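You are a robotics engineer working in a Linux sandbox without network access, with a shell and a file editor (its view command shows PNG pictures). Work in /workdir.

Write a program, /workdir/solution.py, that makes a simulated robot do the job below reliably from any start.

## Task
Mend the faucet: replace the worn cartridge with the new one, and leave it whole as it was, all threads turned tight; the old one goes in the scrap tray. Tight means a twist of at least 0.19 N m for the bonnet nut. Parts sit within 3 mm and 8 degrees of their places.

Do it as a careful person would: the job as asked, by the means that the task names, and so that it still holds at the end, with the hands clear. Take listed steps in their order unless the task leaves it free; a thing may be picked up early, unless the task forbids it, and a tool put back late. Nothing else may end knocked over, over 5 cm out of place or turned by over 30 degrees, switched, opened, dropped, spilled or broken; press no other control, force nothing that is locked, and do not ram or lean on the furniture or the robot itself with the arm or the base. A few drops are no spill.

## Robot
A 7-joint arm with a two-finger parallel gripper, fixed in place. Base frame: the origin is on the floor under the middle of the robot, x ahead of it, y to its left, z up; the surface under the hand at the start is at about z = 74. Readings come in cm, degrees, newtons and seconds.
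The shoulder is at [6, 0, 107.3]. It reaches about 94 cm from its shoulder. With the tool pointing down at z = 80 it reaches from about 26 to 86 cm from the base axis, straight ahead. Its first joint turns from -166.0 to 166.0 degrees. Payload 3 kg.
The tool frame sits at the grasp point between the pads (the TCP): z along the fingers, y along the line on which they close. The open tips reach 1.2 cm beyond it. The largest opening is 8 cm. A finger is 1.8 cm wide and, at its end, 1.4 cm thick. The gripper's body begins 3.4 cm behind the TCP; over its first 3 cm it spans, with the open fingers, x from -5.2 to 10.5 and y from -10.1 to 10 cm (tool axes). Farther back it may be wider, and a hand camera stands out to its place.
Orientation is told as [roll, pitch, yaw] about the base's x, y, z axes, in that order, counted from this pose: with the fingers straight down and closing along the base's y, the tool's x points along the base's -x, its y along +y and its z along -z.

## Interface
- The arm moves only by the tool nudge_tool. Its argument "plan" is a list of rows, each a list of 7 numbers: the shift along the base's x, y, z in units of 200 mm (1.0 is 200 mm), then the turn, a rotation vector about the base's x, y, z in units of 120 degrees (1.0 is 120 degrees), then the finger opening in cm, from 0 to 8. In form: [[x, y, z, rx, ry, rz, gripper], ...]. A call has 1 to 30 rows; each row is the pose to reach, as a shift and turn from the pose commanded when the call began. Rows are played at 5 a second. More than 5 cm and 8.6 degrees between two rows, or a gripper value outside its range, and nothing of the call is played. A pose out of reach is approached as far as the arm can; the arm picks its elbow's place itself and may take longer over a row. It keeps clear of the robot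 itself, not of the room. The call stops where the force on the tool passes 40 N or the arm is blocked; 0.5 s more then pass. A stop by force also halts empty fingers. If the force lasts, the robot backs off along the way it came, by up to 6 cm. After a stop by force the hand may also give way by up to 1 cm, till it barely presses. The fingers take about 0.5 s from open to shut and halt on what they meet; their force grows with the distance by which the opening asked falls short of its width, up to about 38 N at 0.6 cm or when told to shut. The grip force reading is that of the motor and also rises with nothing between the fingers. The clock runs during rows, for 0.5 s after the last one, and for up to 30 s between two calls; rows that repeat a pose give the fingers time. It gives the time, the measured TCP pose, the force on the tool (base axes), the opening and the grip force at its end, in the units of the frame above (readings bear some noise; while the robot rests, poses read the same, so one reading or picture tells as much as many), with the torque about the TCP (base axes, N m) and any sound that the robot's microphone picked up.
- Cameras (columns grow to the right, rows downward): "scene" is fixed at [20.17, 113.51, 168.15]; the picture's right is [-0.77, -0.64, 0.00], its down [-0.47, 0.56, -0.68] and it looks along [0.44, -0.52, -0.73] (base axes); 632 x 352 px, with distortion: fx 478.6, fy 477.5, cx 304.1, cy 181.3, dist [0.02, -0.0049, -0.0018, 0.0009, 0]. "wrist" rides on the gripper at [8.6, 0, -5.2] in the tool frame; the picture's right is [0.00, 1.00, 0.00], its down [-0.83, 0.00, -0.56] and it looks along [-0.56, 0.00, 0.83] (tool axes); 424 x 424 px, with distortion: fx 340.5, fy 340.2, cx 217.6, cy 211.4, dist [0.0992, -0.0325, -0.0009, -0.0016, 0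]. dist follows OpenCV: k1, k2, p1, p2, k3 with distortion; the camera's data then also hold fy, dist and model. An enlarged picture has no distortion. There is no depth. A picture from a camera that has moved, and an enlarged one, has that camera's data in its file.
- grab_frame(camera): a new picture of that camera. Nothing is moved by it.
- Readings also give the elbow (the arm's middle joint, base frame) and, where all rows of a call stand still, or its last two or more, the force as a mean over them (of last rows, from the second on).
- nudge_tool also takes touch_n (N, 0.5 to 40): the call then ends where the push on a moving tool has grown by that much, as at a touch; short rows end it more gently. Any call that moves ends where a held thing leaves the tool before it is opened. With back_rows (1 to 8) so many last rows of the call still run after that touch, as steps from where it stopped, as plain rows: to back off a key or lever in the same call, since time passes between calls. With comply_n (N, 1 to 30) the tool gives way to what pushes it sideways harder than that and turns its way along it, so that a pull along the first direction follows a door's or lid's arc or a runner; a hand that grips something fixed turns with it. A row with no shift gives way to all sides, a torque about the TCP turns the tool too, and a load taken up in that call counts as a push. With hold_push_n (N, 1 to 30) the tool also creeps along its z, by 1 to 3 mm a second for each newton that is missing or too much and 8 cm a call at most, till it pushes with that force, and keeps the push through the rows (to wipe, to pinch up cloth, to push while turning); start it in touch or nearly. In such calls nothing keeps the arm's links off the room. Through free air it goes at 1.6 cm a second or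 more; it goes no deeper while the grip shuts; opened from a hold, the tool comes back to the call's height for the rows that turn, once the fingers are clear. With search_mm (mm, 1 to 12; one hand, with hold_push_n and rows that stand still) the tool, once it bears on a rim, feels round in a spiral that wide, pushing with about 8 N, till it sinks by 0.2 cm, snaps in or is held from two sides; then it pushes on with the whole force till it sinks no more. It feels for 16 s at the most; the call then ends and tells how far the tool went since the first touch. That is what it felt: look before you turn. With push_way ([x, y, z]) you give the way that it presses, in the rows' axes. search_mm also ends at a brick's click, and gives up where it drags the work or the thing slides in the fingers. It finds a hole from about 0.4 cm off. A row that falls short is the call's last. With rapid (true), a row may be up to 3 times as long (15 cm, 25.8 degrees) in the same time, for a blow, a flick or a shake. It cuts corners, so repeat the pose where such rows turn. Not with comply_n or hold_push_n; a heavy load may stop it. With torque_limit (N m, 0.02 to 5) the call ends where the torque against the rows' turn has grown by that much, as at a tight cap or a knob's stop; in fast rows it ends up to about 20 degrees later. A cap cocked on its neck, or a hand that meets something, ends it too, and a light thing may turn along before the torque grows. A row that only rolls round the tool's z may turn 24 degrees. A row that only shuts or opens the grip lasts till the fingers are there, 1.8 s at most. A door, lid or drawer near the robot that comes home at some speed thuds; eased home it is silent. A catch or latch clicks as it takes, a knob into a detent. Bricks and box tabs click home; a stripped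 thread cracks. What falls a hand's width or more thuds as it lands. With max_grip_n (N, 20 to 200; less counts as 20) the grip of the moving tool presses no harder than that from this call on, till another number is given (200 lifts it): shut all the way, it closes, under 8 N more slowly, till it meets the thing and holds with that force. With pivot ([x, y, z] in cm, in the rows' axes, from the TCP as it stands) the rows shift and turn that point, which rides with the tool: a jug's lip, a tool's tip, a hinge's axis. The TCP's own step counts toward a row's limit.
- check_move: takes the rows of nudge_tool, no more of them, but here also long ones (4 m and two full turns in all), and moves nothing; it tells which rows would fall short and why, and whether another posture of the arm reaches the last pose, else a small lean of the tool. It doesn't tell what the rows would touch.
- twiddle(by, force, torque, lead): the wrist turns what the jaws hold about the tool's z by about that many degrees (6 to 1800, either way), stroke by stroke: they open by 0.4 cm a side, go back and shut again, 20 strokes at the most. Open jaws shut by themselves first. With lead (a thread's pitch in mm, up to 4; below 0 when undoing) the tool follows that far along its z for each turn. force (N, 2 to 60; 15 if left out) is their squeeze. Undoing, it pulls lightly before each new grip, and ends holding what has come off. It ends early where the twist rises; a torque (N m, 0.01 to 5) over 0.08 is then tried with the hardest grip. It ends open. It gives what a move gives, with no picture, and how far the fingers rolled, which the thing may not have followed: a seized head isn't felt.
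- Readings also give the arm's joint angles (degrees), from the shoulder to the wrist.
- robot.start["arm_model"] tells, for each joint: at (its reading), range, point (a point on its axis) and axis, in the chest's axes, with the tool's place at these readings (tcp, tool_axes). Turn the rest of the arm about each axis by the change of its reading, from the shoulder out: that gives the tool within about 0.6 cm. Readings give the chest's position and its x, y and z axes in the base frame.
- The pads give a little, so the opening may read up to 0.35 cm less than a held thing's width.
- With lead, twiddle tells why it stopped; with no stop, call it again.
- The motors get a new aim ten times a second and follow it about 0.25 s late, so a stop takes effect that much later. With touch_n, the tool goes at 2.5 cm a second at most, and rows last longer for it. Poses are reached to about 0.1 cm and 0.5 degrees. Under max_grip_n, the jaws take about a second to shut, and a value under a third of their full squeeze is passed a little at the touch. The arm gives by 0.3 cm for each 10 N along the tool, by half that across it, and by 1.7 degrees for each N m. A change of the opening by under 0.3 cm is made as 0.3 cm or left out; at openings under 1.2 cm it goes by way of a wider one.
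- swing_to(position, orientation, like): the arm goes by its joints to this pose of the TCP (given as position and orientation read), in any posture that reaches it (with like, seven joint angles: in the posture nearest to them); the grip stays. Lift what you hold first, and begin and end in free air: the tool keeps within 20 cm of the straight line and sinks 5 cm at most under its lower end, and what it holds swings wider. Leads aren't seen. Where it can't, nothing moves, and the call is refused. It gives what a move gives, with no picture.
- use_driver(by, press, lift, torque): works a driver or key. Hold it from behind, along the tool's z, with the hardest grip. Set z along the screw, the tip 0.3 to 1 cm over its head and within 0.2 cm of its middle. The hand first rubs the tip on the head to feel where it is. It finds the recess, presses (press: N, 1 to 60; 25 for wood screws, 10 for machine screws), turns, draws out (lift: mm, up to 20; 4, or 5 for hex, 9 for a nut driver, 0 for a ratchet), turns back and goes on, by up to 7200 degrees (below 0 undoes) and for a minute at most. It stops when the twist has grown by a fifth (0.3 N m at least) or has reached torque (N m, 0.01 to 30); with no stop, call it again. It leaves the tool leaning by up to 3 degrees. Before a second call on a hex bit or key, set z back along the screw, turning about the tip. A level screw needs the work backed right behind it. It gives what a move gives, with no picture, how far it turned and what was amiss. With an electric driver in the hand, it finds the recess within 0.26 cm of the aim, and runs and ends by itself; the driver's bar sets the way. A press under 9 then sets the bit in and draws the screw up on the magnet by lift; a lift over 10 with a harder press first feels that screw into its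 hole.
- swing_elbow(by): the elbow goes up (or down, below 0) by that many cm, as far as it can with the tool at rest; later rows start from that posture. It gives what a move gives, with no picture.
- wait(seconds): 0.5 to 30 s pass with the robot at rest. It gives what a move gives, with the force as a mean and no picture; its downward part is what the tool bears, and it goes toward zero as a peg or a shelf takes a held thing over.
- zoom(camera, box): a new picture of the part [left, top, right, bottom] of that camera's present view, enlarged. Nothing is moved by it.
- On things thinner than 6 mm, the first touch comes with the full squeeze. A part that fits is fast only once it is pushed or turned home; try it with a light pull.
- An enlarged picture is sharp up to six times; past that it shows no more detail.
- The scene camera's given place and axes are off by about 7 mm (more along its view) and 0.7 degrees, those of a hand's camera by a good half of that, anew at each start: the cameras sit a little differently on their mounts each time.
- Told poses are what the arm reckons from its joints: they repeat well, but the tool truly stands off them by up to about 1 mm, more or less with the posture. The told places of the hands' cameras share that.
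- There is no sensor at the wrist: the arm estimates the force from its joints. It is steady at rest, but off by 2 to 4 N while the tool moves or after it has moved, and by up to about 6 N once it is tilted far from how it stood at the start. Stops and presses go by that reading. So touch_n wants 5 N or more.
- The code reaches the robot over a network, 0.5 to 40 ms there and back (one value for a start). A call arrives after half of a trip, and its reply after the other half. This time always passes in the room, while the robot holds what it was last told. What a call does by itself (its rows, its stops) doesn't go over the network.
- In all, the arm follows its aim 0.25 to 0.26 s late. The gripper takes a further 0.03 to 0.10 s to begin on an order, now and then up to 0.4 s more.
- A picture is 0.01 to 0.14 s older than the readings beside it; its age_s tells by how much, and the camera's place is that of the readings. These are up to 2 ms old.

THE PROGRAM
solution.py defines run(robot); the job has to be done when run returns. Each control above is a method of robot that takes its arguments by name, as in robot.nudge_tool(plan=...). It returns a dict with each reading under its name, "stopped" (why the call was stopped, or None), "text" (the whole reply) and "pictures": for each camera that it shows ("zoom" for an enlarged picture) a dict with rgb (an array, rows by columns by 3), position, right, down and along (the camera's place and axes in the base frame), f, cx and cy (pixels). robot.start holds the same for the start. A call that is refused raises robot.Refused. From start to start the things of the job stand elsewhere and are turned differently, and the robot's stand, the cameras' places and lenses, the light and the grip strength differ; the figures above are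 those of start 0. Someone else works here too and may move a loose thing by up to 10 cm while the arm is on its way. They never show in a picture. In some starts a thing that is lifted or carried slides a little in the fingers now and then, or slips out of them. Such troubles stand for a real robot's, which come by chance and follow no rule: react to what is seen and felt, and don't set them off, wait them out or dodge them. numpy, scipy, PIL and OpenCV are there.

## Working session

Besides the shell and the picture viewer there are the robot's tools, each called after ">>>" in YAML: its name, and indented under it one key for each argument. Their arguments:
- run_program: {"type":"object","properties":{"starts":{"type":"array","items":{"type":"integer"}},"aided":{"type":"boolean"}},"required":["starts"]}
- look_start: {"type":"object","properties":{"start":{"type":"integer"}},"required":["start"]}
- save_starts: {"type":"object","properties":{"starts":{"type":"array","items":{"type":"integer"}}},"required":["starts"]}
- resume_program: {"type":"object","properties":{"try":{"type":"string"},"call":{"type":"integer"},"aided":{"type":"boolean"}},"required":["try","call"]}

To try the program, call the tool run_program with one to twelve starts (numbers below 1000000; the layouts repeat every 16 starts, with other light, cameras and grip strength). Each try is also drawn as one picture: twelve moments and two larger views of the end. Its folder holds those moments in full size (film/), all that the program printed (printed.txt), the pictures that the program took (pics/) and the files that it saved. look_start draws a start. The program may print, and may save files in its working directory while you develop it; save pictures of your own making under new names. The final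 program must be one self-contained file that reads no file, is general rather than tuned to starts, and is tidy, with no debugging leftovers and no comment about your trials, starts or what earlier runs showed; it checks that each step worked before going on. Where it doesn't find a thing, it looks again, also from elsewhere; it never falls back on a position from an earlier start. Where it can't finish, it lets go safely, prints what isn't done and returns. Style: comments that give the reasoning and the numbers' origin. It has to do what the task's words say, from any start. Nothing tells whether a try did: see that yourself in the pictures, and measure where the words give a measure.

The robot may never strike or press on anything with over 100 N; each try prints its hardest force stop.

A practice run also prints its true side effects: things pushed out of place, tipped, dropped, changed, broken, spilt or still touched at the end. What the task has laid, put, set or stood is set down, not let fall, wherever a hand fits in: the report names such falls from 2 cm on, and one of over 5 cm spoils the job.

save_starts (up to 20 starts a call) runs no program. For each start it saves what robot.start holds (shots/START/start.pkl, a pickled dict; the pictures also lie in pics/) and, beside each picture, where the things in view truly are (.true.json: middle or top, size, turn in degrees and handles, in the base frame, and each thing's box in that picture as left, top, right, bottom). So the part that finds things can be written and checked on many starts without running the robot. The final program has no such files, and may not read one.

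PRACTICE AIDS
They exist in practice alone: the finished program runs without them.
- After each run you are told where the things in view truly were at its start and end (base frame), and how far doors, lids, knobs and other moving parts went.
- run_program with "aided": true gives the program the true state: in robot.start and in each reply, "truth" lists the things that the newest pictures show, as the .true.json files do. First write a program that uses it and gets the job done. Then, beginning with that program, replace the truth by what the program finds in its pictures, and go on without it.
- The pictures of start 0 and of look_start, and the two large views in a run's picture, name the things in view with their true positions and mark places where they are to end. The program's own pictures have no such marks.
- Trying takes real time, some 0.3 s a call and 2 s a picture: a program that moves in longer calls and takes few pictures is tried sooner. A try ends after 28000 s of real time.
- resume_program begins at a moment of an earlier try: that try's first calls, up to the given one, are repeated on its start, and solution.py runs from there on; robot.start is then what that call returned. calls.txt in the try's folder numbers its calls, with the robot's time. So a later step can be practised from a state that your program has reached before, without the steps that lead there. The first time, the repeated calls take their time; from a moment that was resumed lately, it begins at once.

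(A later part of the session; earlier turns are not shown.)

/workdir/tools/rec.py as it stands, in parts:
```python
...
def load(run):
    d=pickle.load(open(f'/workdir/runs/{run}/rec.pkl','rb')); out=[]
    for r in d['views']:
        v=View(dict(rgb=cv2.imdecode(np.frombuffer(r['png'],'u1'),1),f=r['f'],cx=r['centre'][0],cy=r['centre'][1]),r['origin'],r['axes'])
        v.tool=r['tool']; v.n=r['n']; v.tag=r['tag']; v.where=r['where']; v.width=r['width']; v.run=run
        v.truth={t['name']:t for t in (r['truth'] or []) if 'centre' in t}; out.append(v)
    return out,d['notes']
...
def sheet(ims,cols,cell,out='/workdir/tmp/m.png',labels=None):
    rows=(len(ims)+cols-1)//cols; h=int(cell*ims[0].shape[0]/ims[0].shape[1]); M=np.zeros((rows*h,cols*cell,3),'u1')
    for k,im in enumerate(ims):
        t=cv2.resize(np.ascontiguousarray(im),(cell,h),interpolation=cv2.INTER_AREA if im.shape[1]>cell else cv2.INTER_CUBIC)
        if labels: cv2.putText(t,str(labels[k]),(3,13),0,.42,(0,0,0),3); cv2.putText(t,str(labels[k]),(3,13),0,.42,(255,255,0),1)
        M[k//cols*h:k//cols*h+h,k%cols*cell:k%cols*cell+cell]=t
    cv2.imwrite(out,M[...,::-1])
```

View /workdir/tmp/m.png

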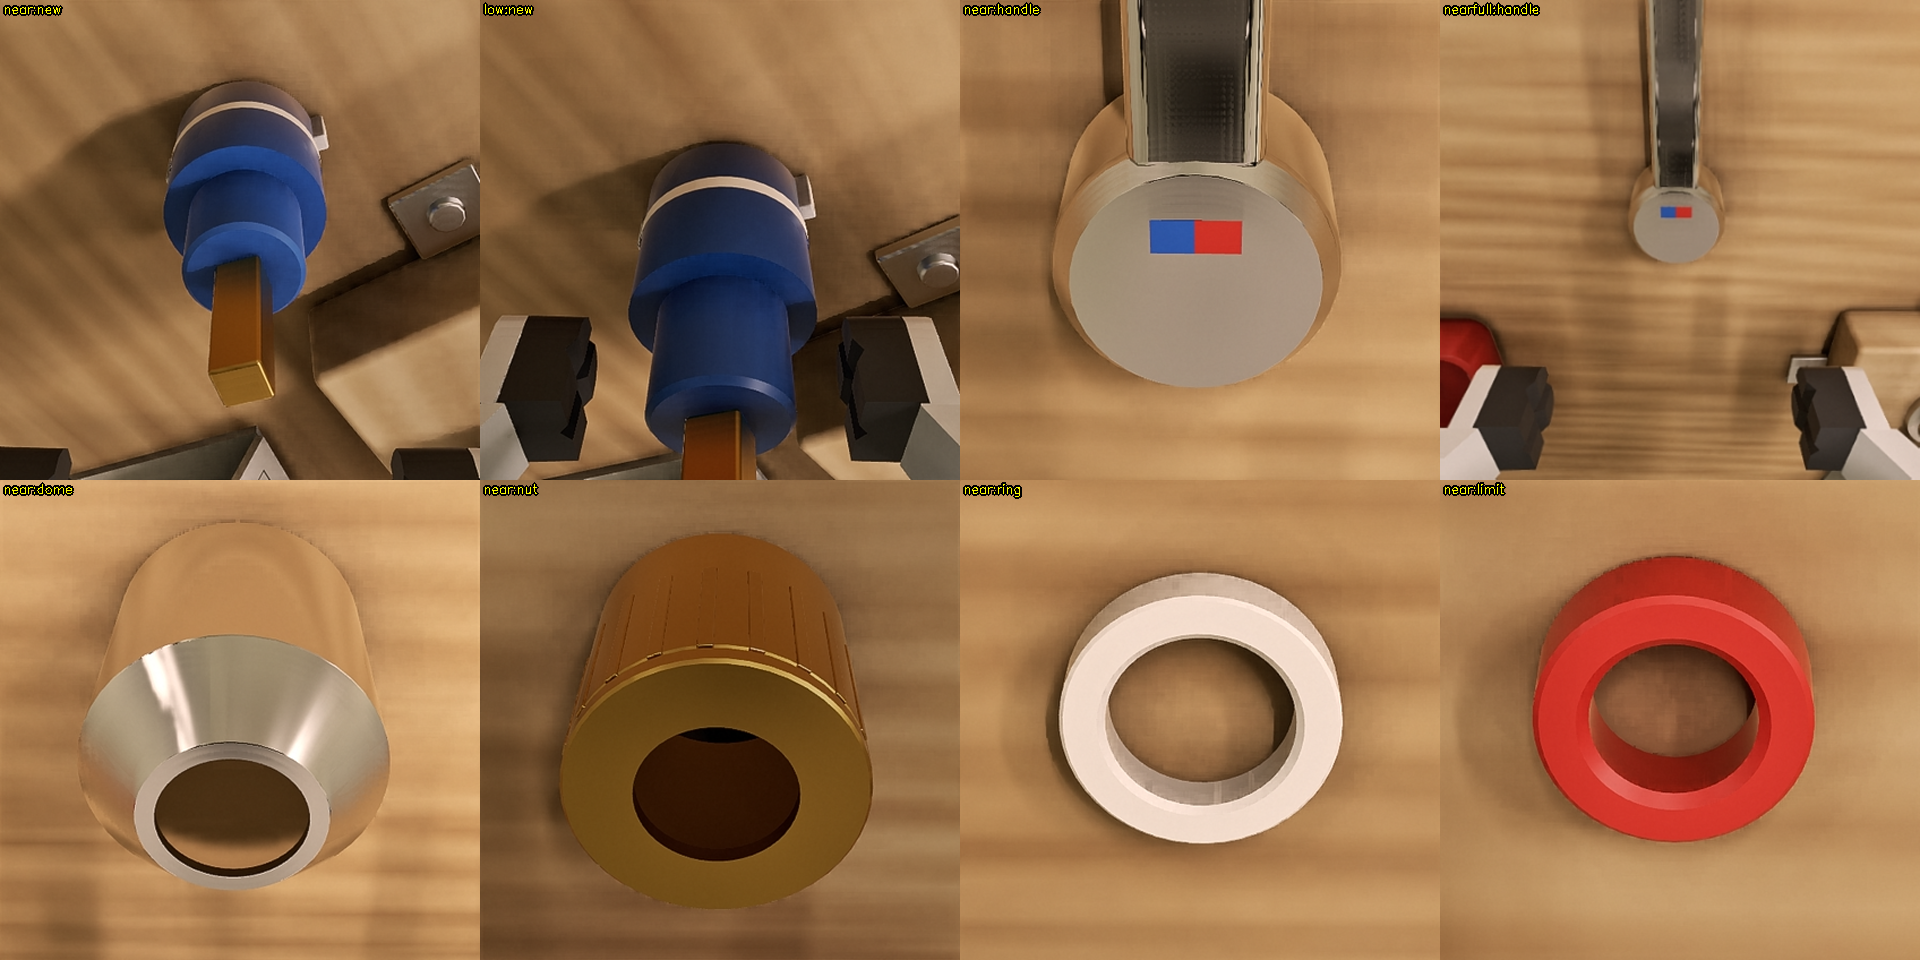

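```bash
cd /workdir && ls && ls src tools dev && cat build.sh && cat src/a_core.py
```

```text
__pycache__
build.sh
dev
pics
runs
shots
solution.py
src
start0
tmp
tools
dev:
e1.py
e2.py
lib0.py

src:
a_core.py
b_find.py
c_table.py
dbg.py
x_run1.py
x_run2.py

tools:
mont.py
rec.py
rot.py
#!/bin/bash
# build.sh files... -> solution.py
cd /workdir; cat "$@" > solution.py; python3 -m py_compile solution.py && echo built $(wc -l < solution.py) lines
import cv2
import numpy as np
from scipy.optimize import least_squares
from scipy.spatial.transform import Rotation


class Trouble(Exception):
    """A step did not work and its retries are used up."""


# ---------------------------------------------------------------- geometry
# Lengths are in cm and angles in degrees throughout.

UP = np.array([0.0, 0.0, 1.0])
FINGERS_DOWN = np.diag([-1.0, 1.0, -1.0])   # tool axes at orientation [0, 0, 0]


def turn(axis, angle):
    return Rotation.from_euler(axis, angle, degrees=True).as_matrix()


def rotation(vector):
    return Rotation.from_rotvec(vector, degrees=True).as_matrix()


def rotation_vector(matrix):
    return Rotation.from_matrix(matrix).as_rotvec(degrees=True)


def norm(vector):
    return np.linalg.norm(vector, axis=-1)


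def wrap(angle, period=360.0):
    return (angle + period / 2) % period - period / 2


def heading(vector):
    return np.degrees(np.arctan2(vector[1], vector[0]))


def along(angle):
    return np.array([np.cos(np.radians(angle)), np.sin(np.radians(angle)), 0.0])


def at_height(point, z):
    return np.array([point[0], point[1], z], float)


def hand(yaw, lean=0.0):
    """Tool axes: fingers down, turned by yaw, the tips swung away from the camera by lean."""
    return turn('z', yaw) @ turn('y', -lean) @ FINGERS_DOWN


def yaw_and_tilt(axes):
    """Splits tool axes into a turn about the vertical and the tilt that remains."""
    x, y, z, w = Rotation.from_matrix(axes @ FINGERS_DOWN).as_quat()
    yaw = wrap(2 * np.degrees(np.arctan2(z, w)))
    return yaw, rotation_vector(turn('z', -yaw) @ axes @ FINGERS_DOWN)


# --------------------------------------------------------------------- arm

OPEN = 8.0
ROW_TURN = 8.0            # a row may turn 8.6 degrees
ROWS_PER_CALL = 20        # keeps a call's whole turn under 180 degrees
WRIST_TURN = (-100, 200)  # hand yaw less bearing: the last joint's range, with a margin
# From the arm's model: the wrist's centre lies 20.7 behind the TCP and 8.8 beside the tool's
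# axis, and upper arm and forearm together are 71.9 long.
WRIST_BEHIND, WRIST_BESIDE, ARM_LENGTH = 20.7, 8.8, 71.9


class Arm:
    """Moves to absolute poses; the robot's rows are relative to its last commanded pose."""

    def __init__(self, robot):
        self.robot = robot
        start = robot.start
        self.shoulder = (np.array(start['chest position'])
                         + np.array(start['arm_model']['point'][1]) @ np.array(start['chest axes']))
        self.opening = OPEN
        self.note(start)
        self.aim = (self.p, self.axes)

    def note(self, reply):
        self.p = np.array(reply['position'], float)
        self.axes = turn('xyz', reply['orientation']) @ FINGERS_DOWN
        self.width = reply['grip_width']
        self.force = np.array(reply['contact_force'], float)
        self.torque = np.array(reply['wrist_torque'], float)
        self.last_joint = reply['joint angles'][6]
        self.stopped = reply['stopped']
        self.text = reply['text']

    def bearing(self, point):
        return heading(point - self.shoulder)

    def radius(self, point):
        return norm((point - self.shoulder)[:2])

    def around(self, bearing, radius, z):
        return at_height(self.shoulder + radius * along(bearing), z)

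    def wrist_turn(self, point, axes):
        """Hand yaw less bearing, unwrapped about the middle of the last joint's range."""
        middle = np.mean(WRIST_TURN)
        return middle + wrap(yaw_and_tilt(axes)[0] - self.bearing(point) - middle)

    def reaches(self, point, axes, margin=0.6):
        fingers = axes[:, 2]
        to_shoulder = self.shoulder - (point - WRIST_BEHIND * fingers)
        beside = to_shoulder - (to_shoulder @ fingers) * fingers
        stretch = norm(to_shoulder - WRIST_BESIDE * beside / norm(beside))
        return (stretch < ARM_LENGTH - margin and self.radius(point) > 30
                and WRIST_TURN[0] <= self.wrist_turn(point, axes) <= WRIST_TURN[1])

    def play(self, poses, **options):
        """Plays poses as rows. True if the arm got to the last one."""
        for first in range(0, len(poses), ROWS_PER_CALL):
            batch = poses[first:first + ROWS_PER_CALL]
            p0, axes0 = self.aim
            rows = [np.r_[(p - p0) / 20, rotation_vector(axes @ axes0.T) / 120, self.opening].tolist()
                    for p, axes in batch]
            self.note(self.robot.nudge_tool(plan=rows, **options))
            self.aim = batch[-1]
            if self.stopped or 'out of reach' in self.text:
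                way = batch[-1][0] - p0
                if 'touch_n' in options and "row's line" in (self.stopped or ''):
                    # After a touch the command stays on the straight line that was being followed.
                    self.aim = (p0 + way * ((self.p - p0) @ way) / (way @ way), batch[-1][1])
                else:
                    self.aim = (self.p, self.axes)
                return False
        return True

    def trust_readings(self, share):
        """Moves the reckoned command toward the reading. In free air the two differ only by the
        arm's scatter of about 0.06, so a share of a quarter averages that out and stops drift."""
        p, axes = self.aim
        if norm(self.p - p) > 0.3:
            share = 1.0
        self.aim = (p + share * (self.p - p), rotation(share * rotation_vector(self.axes @ axes.T)) @ axes)

    def line(self, point, axes=None, step=2.5, settle=0, **options):
        """Goes straight to a pose, by rows of at most step."""
        p0, axes0 = self.aim
        spin = rotation_vector((axes0 if axes is None else axes) @ axes0.T)
        count = int(max(1, np.ceil(norm(point - p0) / step), np.ceil(norm(spin) / ROW_TURN)))
        poses = [(p0 + (point - p0) * s, rotation(spin * s) @ axes0)
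                 for s in np.arange(1, count + 1) / count]
        return self.play(poses + poses[-1:] * settle, **options)

    def arc(self, point, axes, step=3.5, settle=0):
        """Goes round the base to a pose, turning the wrist the way that stays within its range."""
        def polar(p, a):
            return np.r_[self.bearing(p), self.radius(p), p[2], self.wrist_turn(p, a), yaw_and_tilt(a)[1]]
        begin, end = polar(*self.aim), polar(point, axes)
        end[0] = begin[0] + wrap(end[0] - begin[0])
        change = end - begin
        length = norm([np.radians(change[0]) * max(begin[1], end[1]), change[1], change[2]])
        spin = np.hypot(change[0] + change[3], norm(change[4:]))
        count = int(max(1, np.ceil(length / step), np.ceil(spin / (ROW_TURN - 0.5))))
        poses = []
        for s in np.arange(1, count + 1) / count:
            q = begin + change * s
            poses.append((self.around(*q[:3]), turn('z', q[0] + q[3]) @ rotation(q[4:]) @ FINGERS_DOWN))
        arrived = self.play(poses + poses[-1:] * settle)
        self.trust_readings(0.25)
        return arrived

    def grip(self, opening, **options):
        self.opening = float(np.clip(opening, 0, OPEN))
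        self.play([self.aim] * 3, **options)

    def roll(self, angle, rise=0.0, step=ROW_TURN, **options):
        """Turns the hand about the vertical, rising steadily as it goes."""
        p, axes = self.aim
        count = int(np.ceil(abs(angle) / step))
        return self.play([(p + rise * s * UP, turn('z', angle * s) @ axes)
                          for s in np.arange(1, count + 1) / count], **options)


# ----------------------------------------------------------------- cameras

class View:
    """An undistorted picture and the pinhole camera that took it."""

    def __init__(self, picture, origin, axes):
        self.rgb = np.asarray(picture['rgb'])
        self.f = picture['f']
        self.centre = np.array([picture['cx'], picture['cy']])
        self.origin, self.axes = origin, axes
        if 'dist' in picture:
            self.f *= 1.04      # crops the border that undistorting leaves empty
            lens, pinhole = (np.array([[fx, 0, self.centre[0]], [0, fy, self.centre[1]], [0, 0, 1]])
                             for fx, fy in ((picture['f'], picture['fy']), (self.f, self.f)))
            maps = cv2.initUndistortRectifyMap(lens, np.array(picture['dist'], float), None, pinhole,
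                                               self.rgb.shape[1::-1], cv2.CV_32FC1)
            self.rgb = cv2.remap(self.rgb, *maps, cv2.INTER_LINEAR, borderMode=cv2.BORDER_REPLICATE)

    def project(self, points):
        seen = (points - self.origin) @ self.axes
        return self.f * seen[..., :2] / np.maximum(seen[..., 2:], 0.1) + self.centre

    def rays(self, pixels):
        flat = (np.asarray(pixels, float) - self.centre) / self.f
        return np.concatenate([flat, np.ones_like(flat[..., :1])], -1) @ self.axes.T

    def on_level(self, pixels, z):
        """Where the pixels' rays meet the level z (very far away if they never do)."""
        rays = self.rays(pixels)
        return self.origin + rays * (z - self.origin[2]) / np.minimum(rays[..., 2:], -1e-3)

    def shows(self, pixels, border=2):
        height, width = self.rgb.shape[:2]
        return ((pixels >= border) & (pixels <= [width - 1 - border, height - 1 - border])).all(-1)


def sample(image, pixels):
    """The image's values at any array of sub-pixel places."""
    flat = np.asarray(pixels, np.float32).reshape(-1, 2)
    padded = np.zeros((-(-len(flat) // 1024) * 1024, 2), np.float32)    # remap wants short rows
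    padded[:len(flat)] = flat
    values = cv2.remap(image, padded.reshape(-1, 1024, 2), None, cv2.INTER_LINEAR)
    return values.reshape(len(padded), -1)[:len(flat)].reshape(pixels.shape[:-1] + image.shape[2:])


def told_pose(picture):
    u, _, vt = np.linalg.svd(np.array([picture['right'], picture['down'], picture['along']], float).T)
    return np.array(picture['position'], float), u @ vt


class Eye:
    """The wrist camera. Its place on the hand starts as told and is then calibrated."""

    def __init__(self, robot, arm):
        self.robot, self.arm = robot, arm
        self.lens = robot.start['pictures']['wrist']
        origin, axes = told_pose(self.lens)
        self.told = (arm.axes.T @ (origin - arm.p), arm.axes.T @ axes)
        self.offset, self.axes = self.told

    def view(self, picture):
        view = View(picture, self.arm.p + self.arm.axes @ self.offset, self.arm.axes @ self.axes)
        view.tool = (self.arm.p, self.arm.axes)
        return view

    def look(self):
        return self.view(self.robot.grab_frame(camera='wrist')['pictures']['wrist'])

    def zoom(self, point, radius):
        """An enlarged picture of what lies within radius of a point."""
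        seen = (self.arm.axes.T @ (point - self.arm.p) - self.offset) @ self.axes
        size = np.array(np.shape(self.lens['rgb'])[1::-1])
        depth = max(seen[2], 1.0)
        middle = self.lens['f'] * seen[:2] / depth + [self.lens['cx'], self.lens['cy']]
        half = np.clip(self.lens['f'] * radius / depth, size.min() / 12, size.min() / 2)   # sharp up to 6 times
        middle = np.clip(middle, half, size - half)
        box = np.r_[middle - half, middle + half].round().astype(int).tolist()
        return self.view(self.robot.zoom(camera='wrist', box=box)['pictures']['zoom'])

    def facing(self, point, axes, distance):
        """The TCP's place that puts a point in the middle of the picture."""
        return point - axes @ (self.offset + distance * self.axes[:, 2])


def shares(rgb):
    """Red, green and blue as shares of their sum; the 20 keeps dark noise colourless."""
    values = np.asarray(rgb, np.float32)
    return np.moveaxis(values / (values.sum(-1, keepdims=True) + 20), -1, 0)


def is_blue(rgb):
    r, g, b = shares(rgb)
    return (b - r > 0.13) & (b > g)


def is_red(rgb):
    # Wood, brass and brown have green midway between red and blue; in red paint it falls short.
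    r, g, b = shares(rgb)
    return (r - 2 * g + b > 0.17) & (r > 1.3 * b)


def patches(view, mask, z, least=4):
    """The mask's connected patches as (pixel, point, area in cm2), taken to lie level at z."""
    count, _, stats, centres = cv2.connectedComponentsWithStats(mask.astype(np.uint8))
    found = []
    for pixels, centre in zip(stats[1:, cv2.CC_STAT_AREA], centres[1:]):
        if pixels >= least:
            point, right, down = view.on_level(centre + [[0, 0], [1, 0], [0, 1]], z)
            found.append((centre, point, pixels * norm(np.cross(right - point, down - point))))
    return found
```

```bash
cd /workdir && cat src/b_find.py src/c_table.py
```

```text
# ------------------------------------------- finding the faucet by its mark
# The handle's top bears a blue and a red square side by side.

TABLE = 74.0              # as told; the mark's measured height corrects it
MARK_HEIGHT = 20.7        # over the table, on the whole faucet
MARK_PITCH, MARK_AREA = 0.6, 0.33


def find_marks(view, z, slack=1.5):
    """Pairs of a blue and a red patch that have the mark's size, within a factor of slack."""
    def squares(mask):
        return [p for p in patches(view, mask, z) if slack ** -2.5 < p[2] / MARK_AREA < slack ** 2]
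    reds = squares(is_red(view.rgb))
    return [(np.array([blue[0], red[0]]), np.array([blue[1], red[1]]))
            for blue in squares(is_blue(view.rgb)) for red in reds
            if 1 / slack < norm(blue[1] - red[1]) / MARK_PITCH < slack]


def nearest_mark(view, point, within, slack=1.3):
    marks = [m for m in find_marks(view, point[2], slack) if norm(m[1].mean(0) - point) < within]
    return min(marks, key=lambda m: norm(m[1].mean(0) - point), default=None)


def fit_mount(eye, sightings, squares):
    """Fits the camera's place on the hand and the mark's place to all sightings of the mark."""
    def mount(x):
        return eye.told[0] + x[:3], eye.told[1] @ rotation(x[3:6])

    def misses(x):
        offset, axes = mount(x)
        out = []
        for view, pixels in sightings:
            p, tool = view.tool
            seen = ((x[6:].reshape(2, 3) - p) @ tool - offset) @ axes
            out.append(seen[:, :2] - (pixels - view.centre) / view.f * seen[:, 2:])
        return np.ravel(out)

    def residuals(x):
        # Weights: a sighting is good to 0.02; the mount is told to about 0.6 and 0.5 degrees;
        # the two squares lie level; their height is known to about 1.
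        return np.r_[misses(x) / 0.02, x[:3] / 0.6, x[3:6] / 0.5, (x[8] - x[11]) / 0.02, x[8] - squares[0, 2]]

    x = least_squares(residuals, np.r_[np.zeros(6), squares.ravel()]).x
    x = least_squares(residuals, x, loss='soft_l1', f_scale=2).x
    return mount(x), x[6:].reshape(2, 3), np.sqrt(np.mean(misses(x) ** 2))


def calibrate(arm, eye, squares):
    """Looks at the mark from all round. Returns the two squares' places, or None if it is no mark.

    Turning the hand shows where the camera sits across the tool, leaning shows where it sits
    along it, and near against far views tell a turned camera from a shifted one."""
    guess = squares
    sightings = []
    plan = [(0, 0, 24), (0, 20, 17), (0, 0, 15), (-80, 0, 15), (90, 0, 15), (90, 20, 17), (90, -20, 17),
            (180, 0, 15), (180, -20, 17), (180, -10, 26)]
    for wrist, lean, distance in plan:
        mark = squares.mean(0)
        bearing = arm.bearing(mark)
        axes = hand(bearing + wrist, lean)
        point = eye.facing(mark, axes, distance)
        point[2] = max(point[2], mark[2] + 5)      # fingers and camera stay over the handle
        point = next((p for p in (point - back * along(bearing) for back in range(7))
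                      if arm.reaches(p, axes)), None)
        if point is None or not arm.arc(point, axes, settle=2):
            continue
        spread = 3.0 if len(sightings) < 5 else 1.5
        view = eye.zoom(mark, spread)
        seen = nearest_mark(view, mark, spread)
        if seen is not None:
            sightings.append((view, seen[0]))
            (eye.offset, eye.axes), squares, miss = fit_mount(eye, sightings, guess)
        elif not sightings and distance < 17:
            break
    if len(sightings) >= 6 and miss < 0.05 and abs(squares[0, 2] - guess[0, 2]) < 3:
        return squares
    eye.offset, eye.axes = eye.told
    return None


def find_faucet(robot, arm, eye):
    """Sweeps the table with the wrist camera, first where the scene camera points."""
    level = TABLE + MARK_HEIGHT
    scene = robot.start['pictures']['scene']
    hint = View(scene, *told_pose(scene)).on_level([scene['cx'], scene['cy']], TABLE)
    arm.line(at_height(arm.p, max(arm.p[2], level + 14)))
    for radius, distance in ((70, 28), (50, 28), (74, 20)):
        for swing in (0, 18, -18, 36, -36, 54, -54):
            bearing = arm.bearing(hint) + swing
            axes = hand(bearing)
            if not arm.arc(eye.facing(arm.around(bearing, radius, level), axes, distance), axes, settle=1):
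                continue
            for _, squares in find_marks(eye.look(), level, slack=2.2):
                mark = squares.mean(0)
                closer = nearest_mark(eye.zoom(mark, 3.0), mark, 2.0) if arm.radius(mark) < 84 else None
                if closer is not None:
                    squares = calibrate(arm, eye, closer[1])
                    if squares is not None:
                        return squares
                    break
    raise Trouble('the faucet was not found')


# ---------------------------------------------------------- room on the table

def distance_to_segment(points, a, b):
    """Distance seen from above."""
    points, a, b = points[..., :2], a[:2], b[:2]
    share = np.clip((points - a) @ (b - a) / max((b - a) @ (b - a), 1e-9), 0, 1)
    return norm(points - a - share[..., None] * (b - a))


def bare_wood(view, cells):
    """Red less blue at the cells (NaN where unseen). Wood keeps this difference in sun and shade."""
    pixels = view.project(cells)
    colours = sample(cv2.GaussianBlur(view.rgb, (0, 0), 1.5), pixels).astype(np.float32)
    warmth = np.where(is_red(colours), 0, colours[..., 0] - colours[..., 2])
    return np.where(view.shows(pixels), warmth, np.nan)


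class TableMap:
    """A 1 cm grid round the robot that tells how much bare table surrounds each cell."""

    def __init__(self, arm, views, level):
        steps = np.arange(-100.0, 101.0)
        self.cells = at_height(arm.shoulder, level) + np.stack(np.meshgrid(steps, steps, [0.0], indexing='ij'), -1)[:, :, 0]
        warmth = np.array([bare_wood(view, self.cells) for view in views])
        # Most of what the views show is table. Floor and paper stay under two thirds of its warmth.
        bare = np.nan_to_num(warmth).max(0) > 0.68 * np.nanmedian(warmth)
        bare = cv2.medianBlur(bare.astype(np.uint8), 3)
        self.room = cv2.distanceTransform(bare, cv2.DIST_L2, 5)

    def room_at(self, points):
        index = np.clip(np.rint(points[..., :2] - self.cells[0, 0, :2]), 0, len(self.room) - 1).astype(int)
        return self.room[index[..., 0], index[..., 1]]


def hand_points(opening):
    """Points on the hand's outside, in tool axes."""
    def box(xs, ys, zs):
        return np.stack(np.meshgrid(xs, ys, zs), -1).reshape(-1, 3)
    half = opening / 2
    return np.vstack([
        box(np.linspace(-3.0, 3.0, 5), np.linspace(-10.1, 10.1, 15), [-3.4, -9.0]),     # body
        box(np.linspace(-5.2, 10.5, 12), [-1.7, 0, 1.7], [-3.4, -7.0]),                 # camera and its bracket
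        box([-5.5, 5.5], [-4, 0, 4], [-12.0, -18.0]),                                   # wrist
        box([-0.9, 0.9], [-half - 1.4, -half, half, half + 1.4], [1.2]),                # finger tips
        box([-1.1, 1.1], [-half - 2.6, half + 2.6], [-1.5])])                           # knuckles


def clearance(points, obstacles):
    """The least gap between points and obstacles, given as (end, end, radius, top)."""
    return min(np.maximum(distance_to_segment(points, a, b) - radius, points[:, 2] - top).min()
               for a, b, radius, top in obstacles)
```

```bash
cd /workdir && cat src/x_run2.py src/dbg.py tools/rec.py
```

```text
PARTS = dict(
 handle=dict(t='faucet handle', h=2.7, grip=1.9, seat=17.9, w=4.0, meet=19.9, r=2.0),
 dome=dict(t='trim dome', h=6.4, grip=5.2, seat=11.5, w=5.4, meet=16.3, r=2.75),
 limit=dict(t='limit ring', h=.8, grip=1.35, seat=17.1, w=2.2, meet=19.9, r=1.15),
 nut=dict(t='bonnet nut', h=4.7, grip=5.1, seat=11.6, w=4.7, meet=15.9, r=2.4),
 ring=dict(t='pressure ring', h=.8, grip=1.5, seat=15.1, w=3.6, meet=17.1, r=1.85),
 worn=dict(t='worn cartridge', h=8.2, grip=5.0, seat=11.7, w=2.3, meet=13.0, r=2.0),
 new=dict(t='new cartridge', h=8.2, grip=5.0, seat=11.7, w=2.3, meet=13.0, r=2.0))
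def run(robot):
    arm = Arm(robot); eye = Eye(robot, arm)
    sq = find_faucet(robot, arm, eye); NOTES['squares'] = sq
    spout = heading(sq[1]-sq[0]) + 90; U = along(spout); table = sq[:,2].mean() - 20.79
    F = at_height(sq.mean(0) - .93*U, table); psi = spout + 180
    NOTES.update(F=F, psi=psi)
    b = arm.bearing(F); NOTES['tag'] = 'survey'; views = []
    for sw in (30, 0, -30, -60):
        arm.arc(arm.around(b + sw, 36, 112), hand(b + sw), settle=1); views.append(eye.look())
    M = TableMap(arm, views, table)
    HI = table + 26
    def foot(k):
        t = TRUTH[PARTS[k]['t']]; c = np.array(t['centre']); 
        if k == 'handle': c = c - 3.6*along(t['yaw']-90)
        return at_height(c, t['foot_top_z'][0])
    tall = {'faucet': (F, F, 2.75, table+20), 'spout': (F, F+12.5*U, 1.8, table+12), 'new': (foot('new'), foot('new'), 2, table+8.2)}
    def spot(k):
        C = M.cells.reshape(-1,3); r = norm((C-arm.shoulder)[:,:2]); C = C[(r>38)&(r<70)]
        gap = np.min([distance_to_segment(C,a,b)-rr for a,b,rr,_ in tall.values()],0)
        room = M.room_at(C)
        if k == 'handle':
            gap = np.minimum(gap, 4+np.min([distance_to_segment(C+8*U,a,b)-rr for a,b,rr,_ in tall.values()],0)); room = np.minimum(room, 4+M.room_at(C+8*U))
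        s = np.minimum(gap,13.5)+np.minimum(room,11)-.05*norm(C-F)
        return C[np.argmax(s)]
    def shot(tag, P=None, r=None):
        NOTES['tag'] = tag
        return eye.look() if P is None else eye.zoom(P, r)
    def held(tag): shot(tag, arm.p + arm.axes@[0,0,2.0], 4.6)
    def chk(ok):
        if not ok:
            print('STOP', NOTES['tag'], arm.stopped, arm.p, arm.width)
            for i in range(2):
                arm.grip(8); arm.line(at_height(arm.p, HI)); shot('lost'); robot.grab_frame(camera='scene')
            raise Trouble('stop')
    def down(z, fine, touch=7):
        if arm.aim[0][2] > z + fine + .05: 
            if not arm.line(at_height(arm.aim[0], z+fine), step=.5, touch_n=touch): return False
        return arm.line(at_height(arm.aim[0], z), step=.15, touch_n=touch)
    where = {}
    for k in ('handle','dome','limit','nut','ring','worn'):
        P = PARTS[k]; g = min(8, P['w']+2.2); arm.opening = g
        chk(arm.arc(at_height(F, HI), hand(psi), settle=2))
        shot('faucet:'+k, F+UP*(P['seat']+P['h']/2), 4.6)
        chk(down(table+P['seat']+P['grip'], 0)); arm.line(arm.aim[0])
        held('around:'+k)
        if k == 'nut':
            for i in range(9):
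                arm.opening = g; arm.arc(at_height(F, table+16.7), hand(b-70)); arm.grip(0)
                if i == 0:
                    for j in range(8): arm.roll(4)
                    arm.roll(208, .1)
                else: arm.roll(240, .1)
                if i >= 3:
                    z = arm.p[2]; ok = arm.line(arm.aim[0]+UP*1.0, step=.1, touch_n=7); dbg('   pull', i, ok, arm.p[2]-z)
                    if ok: break
                    arm.line(at_height(arm.aim[0], z))
                arm.grip(g)
        arm.grip(0); held('gripped:'+k)
        chk(arm.line(at_height(arm.aim[0], HI), step=1.5))
        if k == 'nut': chk(arm.arc(at_height(F, HI), hand(psi)))
        held('held:'+k)
        if k == 'worn':
            S = at_height(TRUTH['scrap tray']['centre'], table+.4); yaw = arm.bearing(S)
            chk(arm.arc(at_height(S-10*along(yaw), HI), hand(yaw), settle=1)); shot('tray')
            S = at_height(TRUTH['scrap tray']['centre'], table+.4)
            S = S - along(yaw)*np.clip(arm.radius(S)-77.5,0,2.5)
        else: S = spot(k); yaw = psi
        where[k] = (S, yaw)
        tall[k] = (S, S+(8*U if k=='handle' else 0), P['r'], table+P['h'])
        chk(arm.arc(at_height(S, HI-2), hand(yaw))); chk(arm.line(at_height(S, S[2]+P['grip']+2))); held('carried:'+k)
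        down(S[2]+P['grip']-.6, 1.2, 6); dbg('   set', k, arm.p[2]-S[2])
        arm.grip(g); arm.line(at_height(arm.aim[0], table+11), settle=2); shot('parked:'+k, S+UP*P['h']/2, 4.6); arm.line(at_height(arm.aim[0], HI-2))
    arm.opening = 8
    for y in (psi, psi+90):
        arm.arc(at_height(F, table+22), hand(y), settle=2); shot('seat', F+UP*12.5, 3.5)
    arm.line(at_height(F, HI))
    where['new'] = (foot('new'), arm.bearing(foot('new')))
    for k in ('new','ring','nut','limit','dome','handle'):
        P = PARTS[k]; g = min(8, P['w']+2.2); arm.opening = g; S, yaw = where[k]; tall.pop(k)
        arm.arc(at_height(S-7*along(yaw), HI), hand(yaw), settle=1); shot('wide:'+k)
        for it in range(3):
            S = foot(k)
            if k == 'handle': yaw = TRUTH[P['t']]['yaw']+90
            best = None
            for lean in (0, 20, -20, 30, -30):
                for dy in ([0] if k == 'handle' else range(-180,180,15)):
                    R = hand(yaw+dy, lean); p = S+UP*P['grip']
                    if not (arm.reaches(p, R) and arm.reaches(at_height(p, table+22), R)): continue
                    c = min(1.5, clearance(p+hand_points(g)@R.T, tall.values())); s = c*100-abs(lean)-abs(dy)*.02
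                    if best is None or s > best[0]: best = (s, R, c, lean, dy)
            R = best[1]; dbg('   grasp', k, best[2:])
            arm.arc(at_height(S, HI-3), R); arm.line(at_height(S, table+11), settle=2); shot('near:'+k, S+UP*P['h']/2, max(P['h']*.6, P['r']*1.7)); shot('nearfull:'+k)
            if norm(foot(k)-S) > .3: print('MOVED', k, foot(k)-S); arm.line(at_height(S, HI-3)); continue
            chk(down(table+P['grip'], 0)); held('low:'+k)
            if norm(foot(k)-S) > .3: print('MOVED LOW', k, foot(k)-S); arm.line(at_height(S, HI-3)); continue
            break
        arm.grip(0); held('taken:'+k)
        R0 = arm.axes
        chk(arm.line(at_height(arm.aim[0], HI-2), step=2))
        if k == 'new':
            d = psi + 90 - TRUTH[P['t']]['yaw']
            R = min((turn('z', d+e)@R for e in (0,180)), key=lambda R: abs(arm.wrist_turn(F,R)-10))
        else: R = hand(psi)
        chk(arm.arc(at_height(F, HI), R, settle=2)); held('over:'+k)
        chk(arm.line(at_height(F, table+P['meet']+P['grip']+1), settle=2)); held('close:'+k)
        goal = table+P['seat']+P['grip']
        down(goal-(.5 if k!='nut' else 0), 9, 7)
        if k == 'dome':
            for j in range(12):
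                arm.line(arm.aim[0]-.2*UP, step=.1)
                if 'snap' in arm.text or arm.force[2] > 32: break
            print('snap' in arm.text, arm.force[2], end=' '); arm.line(at_height(arm.aim[0], arm.p[2]))
        print(k, '%.2f' % (arm.p[2]-goal), end='; ')
        if k == 'nut':
            for i in range(9):
                arm.grip(g); arm.arc(at_height(F, table+16.8), hand(b+170)); arm.grip(0); arm.line(arm.aim[0]-.08*UP)
                if not arm.roll(-240, -.1, torque_limit=.2): break
            print('strokes', i, round(arm.wrist_turn(arm.p, arm.axes)), end='; ')
            arm.grip(g); arm.arc(at_height(F, table+16.7), hand(psi+60)); arm.roll(-10); t0 = arm.torque[2]; arm.grip(0); T = []
            for j in range(12):
                arm.roll(-4); T.append(arm.torque[2]-t0)
                if j >= 2 and np.mean(T[-3:]) > .36: break
            print('T', np.round(T, 2), end='; ')
        arm.grip(g); held('let:'+k); arm.line(at_height(arm.aim[0], HI)); arm.arc(at_height(F, HI), hand(psi), settle=2)
        shot('done:'+k, F+UP*(P['seat']+P['h']/2), 4.6)
    arm.arc(arm.around(b, 45, 112), hand(b))


# ======================= development hooks (not part of the final program)
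import pickle, sys, time, traceback
np.set_printoptions(precision=2, suppress=True, linewidth=170)
LOG = open('log.txt', 'w'); REC = []; TRUTH = {}; NOTES = {}
def dbg(*a):
    print(*a, file=LOG); LOG.flush()
def where():
    names = []
    f = sys._getframe(2)
    while f and len(names) < 7:
        n = f.f_code.co_name
        if n in ('run', 'real_run', '<module>'): break
        if n not in ('play', 'call', 'view', '<lambda>', '<genexpr>', '<listcomp>'): names.append(n)
        f = f.f_back
    return '<'.join(names)
class Spy:
    def __init__(s, robot):
        s._r = robot; s.start = robot.start; s.Refused = robot.Refused; s.n = 0; s.truth(robot.start)
    def truth(s, r):
        for t in r.get('truth', []):
            if 'centre' in t:
                if TRUTH.get(t['name']) != t: dbg('         T', t['name'], t['centre'], 'yaw', t['yaw'], 'tilt', t['tilt'])
                TRUTH[t['name']] = t
    def __getattr__(s, name):
        def call(**kw):
            r = getattr(s._r, name)(**kw); s.n += 1
            o = {k: v for k, v in kw.items() if k != 'plan'}
            if 'position' in r:
                known = ('t:','position:','orientation:','contact_force:','wrist_torque:','grip_width:','grasp_force:','joint angles:','elbow:','chest ','joints allow','stops so far','stopped in row','mean force')
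                ex = [l[:110] for l in r['text'].split('\n') if not l.startswith(known)]
                dbg(s.n, where(), o or '', 't', r['t'], 'p', r['position'], 'o', r['orientation'], 'e', (np.round(np.array(r['position'])-(ARM[0].aim[0]+20*np.array(kw['plan'][-1][:3])),2) if 'plan' in kw else ''), 'F', r['contact_force'], 'Tz', r['wrist_torque'][2], 'w', r['grip_width'], r['grasp_force'], ('STOP ' + r['stopped'][:75]) if r['stopped'] else '', ' | '.join(ex))
            else:
                dbg(s.n, where(), name, o)
            s.truth(r); s.last = r
            return r
        return call
_view = Eye.view
def _rec_view(self, picture):
    v = _view(self, picture); v.n = self.robot.n
    REC.append(dict(n=v.n, tag=NOTES.get('tag', ''), where=where(), png=cv2.imencode('.png', v.rgb)[1].tobytes(), f=v.f, centre=v.centre, origin=v.origin, axes=v.axes, tool=v.tool,
                    width=self.arm.width, truth=self.robot.last.get('truth'), mount=(self.offset, self.axes)))
    return v
Eye.view = _rec_view
ARM = []
_init = Arm.__init__
def _i(self, robot): _init(self, robot); ARM.append(self)
Arm.__init__ = _i
real_run = run
def run(robot):
    spy = Spy(robot); t0 = time.process_time()
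    try:
        real_run(spy)
    except Exception:
        traceback.print_exc(file=LOG); print(traceback.format_exc()[-600:])
    finally:
        dbg('cpu', time.process_time() - t0)
        pickle.dump(dict(views=REC, notes=NOTES), open('rec.pkl', 'wb')); LOG.flush()
import pickle,glob,sys
_src=''.join(open('/workdir/src/'+f).read() for f in ('a_core.py','b_find.py'))
import os
for f in ('c_table.py','d_parts.py','e_fit.py'):
    if os.path.exists('/workdir/src/'+f): _src+=open('/workdir/src/'+f).read()
exec(_src)
np.set_printoptions(precision=2,suppress=True,linewidth=170)
def load(run):
    d=pickle.load(open(f'/workdir/runs/{run}/rec.pkl','rb')); out=[]
    for r in d['views']:
        v=View(dict(rgb=cv2.imdecode(np.frombuffer(r['png'],'u1'),1),f=r['f'],cx=r['centre'][0],cy=r['centre'][1]),r['origin'],r['axes'])
        v.tool=r['tool']; v.n=r['n']; v.tag=r['tag']; v.where=r['where']; v.width=r['width']; v.run=run
        v.truth={t['name']:t for t in (r['truth'] or []) if 'centre' in t}; out.append(v)
    return out,d['notes']
def runs(*pats): return [p.split('/')[-1] for pat in pats for p in sorted(glob.glob('/workdir/runs/'+pat))]
def sheet(ims,cols,cell,out='/workdir/tmp/m.png',labels=None):
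    rows=(len(ims)+cols-1)//cols; h=int(cell*ims[0].shape[0]/ims[0].shape[1]); M=np.zeros((rows*h,cols*cell,3),'u1')
    for k,im in enumerate(ims):
        t=cv2.resize(np.ascontiguousarray(im),(cell,h),interpolation=cv2.INTER_AREA if im.shape[1]>cell else cv2.INTER_CUBIC)
        if labels: cv2.putText(t,str(labels[k]),(3,13),0,.42,(0,0,0),3); cv2.putText(t,str(labels[k]),(3,13),0,.42,(255,255,0),1)
        M[k//cols*h:k//cols*h+h,k%cols*cell:k%cols*cell+cell]=t
    cv2.imwrite(out,M[...,::-1])
```

```bash
cd /workdir && ls runs && cat > tmp/a.py <<'E'
exec(open('/workdir/tools/rec.py').read())
V,N=load('022_start48')
V=[v for v in V if v.tag]
print([ (v.tag) for v in V], V[10].rgb.shape)
sheet([v.rgb for v in V[4:44]],8,230,labels=[v.tag for v in V[4:44]])
sheet([v.rgb for v in V[44:92]],8,230,out='/workdir/tmp/m2.png',labels=[v.tag for v in V[44:92]])
E
python3 tmp/a.py
```

```text
002_start0
003_start0
004_start0
005_start0
006_start0
007_start0
008_start0
009_start0
010_start0
011_start0
012_start0
013_start0
014_start0
015_start0
016_start0
017_start0
018_start0
019_start1
019_start10
019_start11
019_start12
019_start2
019_start3
019_start4
019_start5
019_start6
019_start7
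019_start8
019_start9
020_start1
020_start10
021_start32
021_start34
021_start35
021_start36
021_start37
021_start38
021_start39
021_start40
021_start41
021_start43
021_start44
021_start46
022_start48
023_start48
024_start49
024_start50
024_start51
024_start52
024_start53
024_start54
024_start55
024_start56
024_start57
024_start58
024_start59
024_start60
['survey', 'survey', 'survey', 'survey', 'faucet:handle', 'around:handle', 'gripped:handle', 'held:handle', 'carried:handle', 'parked:handle', 'faucet:dome', 'around:dome', 'gripped:dome', 'held:dome', 'carried:dome', 'parked:dome', 'faucet:limit', 'around:limit', 'gripped:limit', 'held:limit', 'carried:limit', 'parked:limit', 'faucet:nut', 'around:nut', 'gripped:nut', 'held:nut', 'carried:nut', 'parked:nut', 'faucet:ring', 'around:ring', 'gripped:ring', 'held:ring', 'carried:ring', 'parked:ring', 'faucet:worn', 'around:worn', 'gripped:worn', 'held:worn', 'tray', 'carried:worn', 'parked:worn', 'seat', 'seat', 'wide:new', 'near:new', 'nearfull:new', 'low:new', 'taken:new', 'over:new', 'close:new', 'let:new', 'done:new', 'wide:ring', 'near:ring', 'nearfull:ring', 'low:ring', 'taken:ring', 'over:ring', 'close:ring', 'let:ring', 'done:ring', 'wide:nut', 'near:nut', 'nearfull:nut', 'low:nut', 'taken:nut', 'over:nut', 'close:nut', 'let:nut', 'done:nut', 'wide:limit', 'near:limit', 'nearfull:limit', 'low:limit', 'taken:limit', 'over:limit', 'close:limit', 'let:limit', 'done:limit', 'wide:dome', 'near:dome', 'nearfull:dome', 'low:dome', 'taken:dome', 'over:dome', 'close:dome', 'let:dome', 'done:dome', 'wide:handle', 'near:handle', 'nearfull:handle', 'low:handle', 'taken:handle', 'over:handle', 'close:handle', 'let:handle', 'done:handle'] (424, 424, 3)
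```

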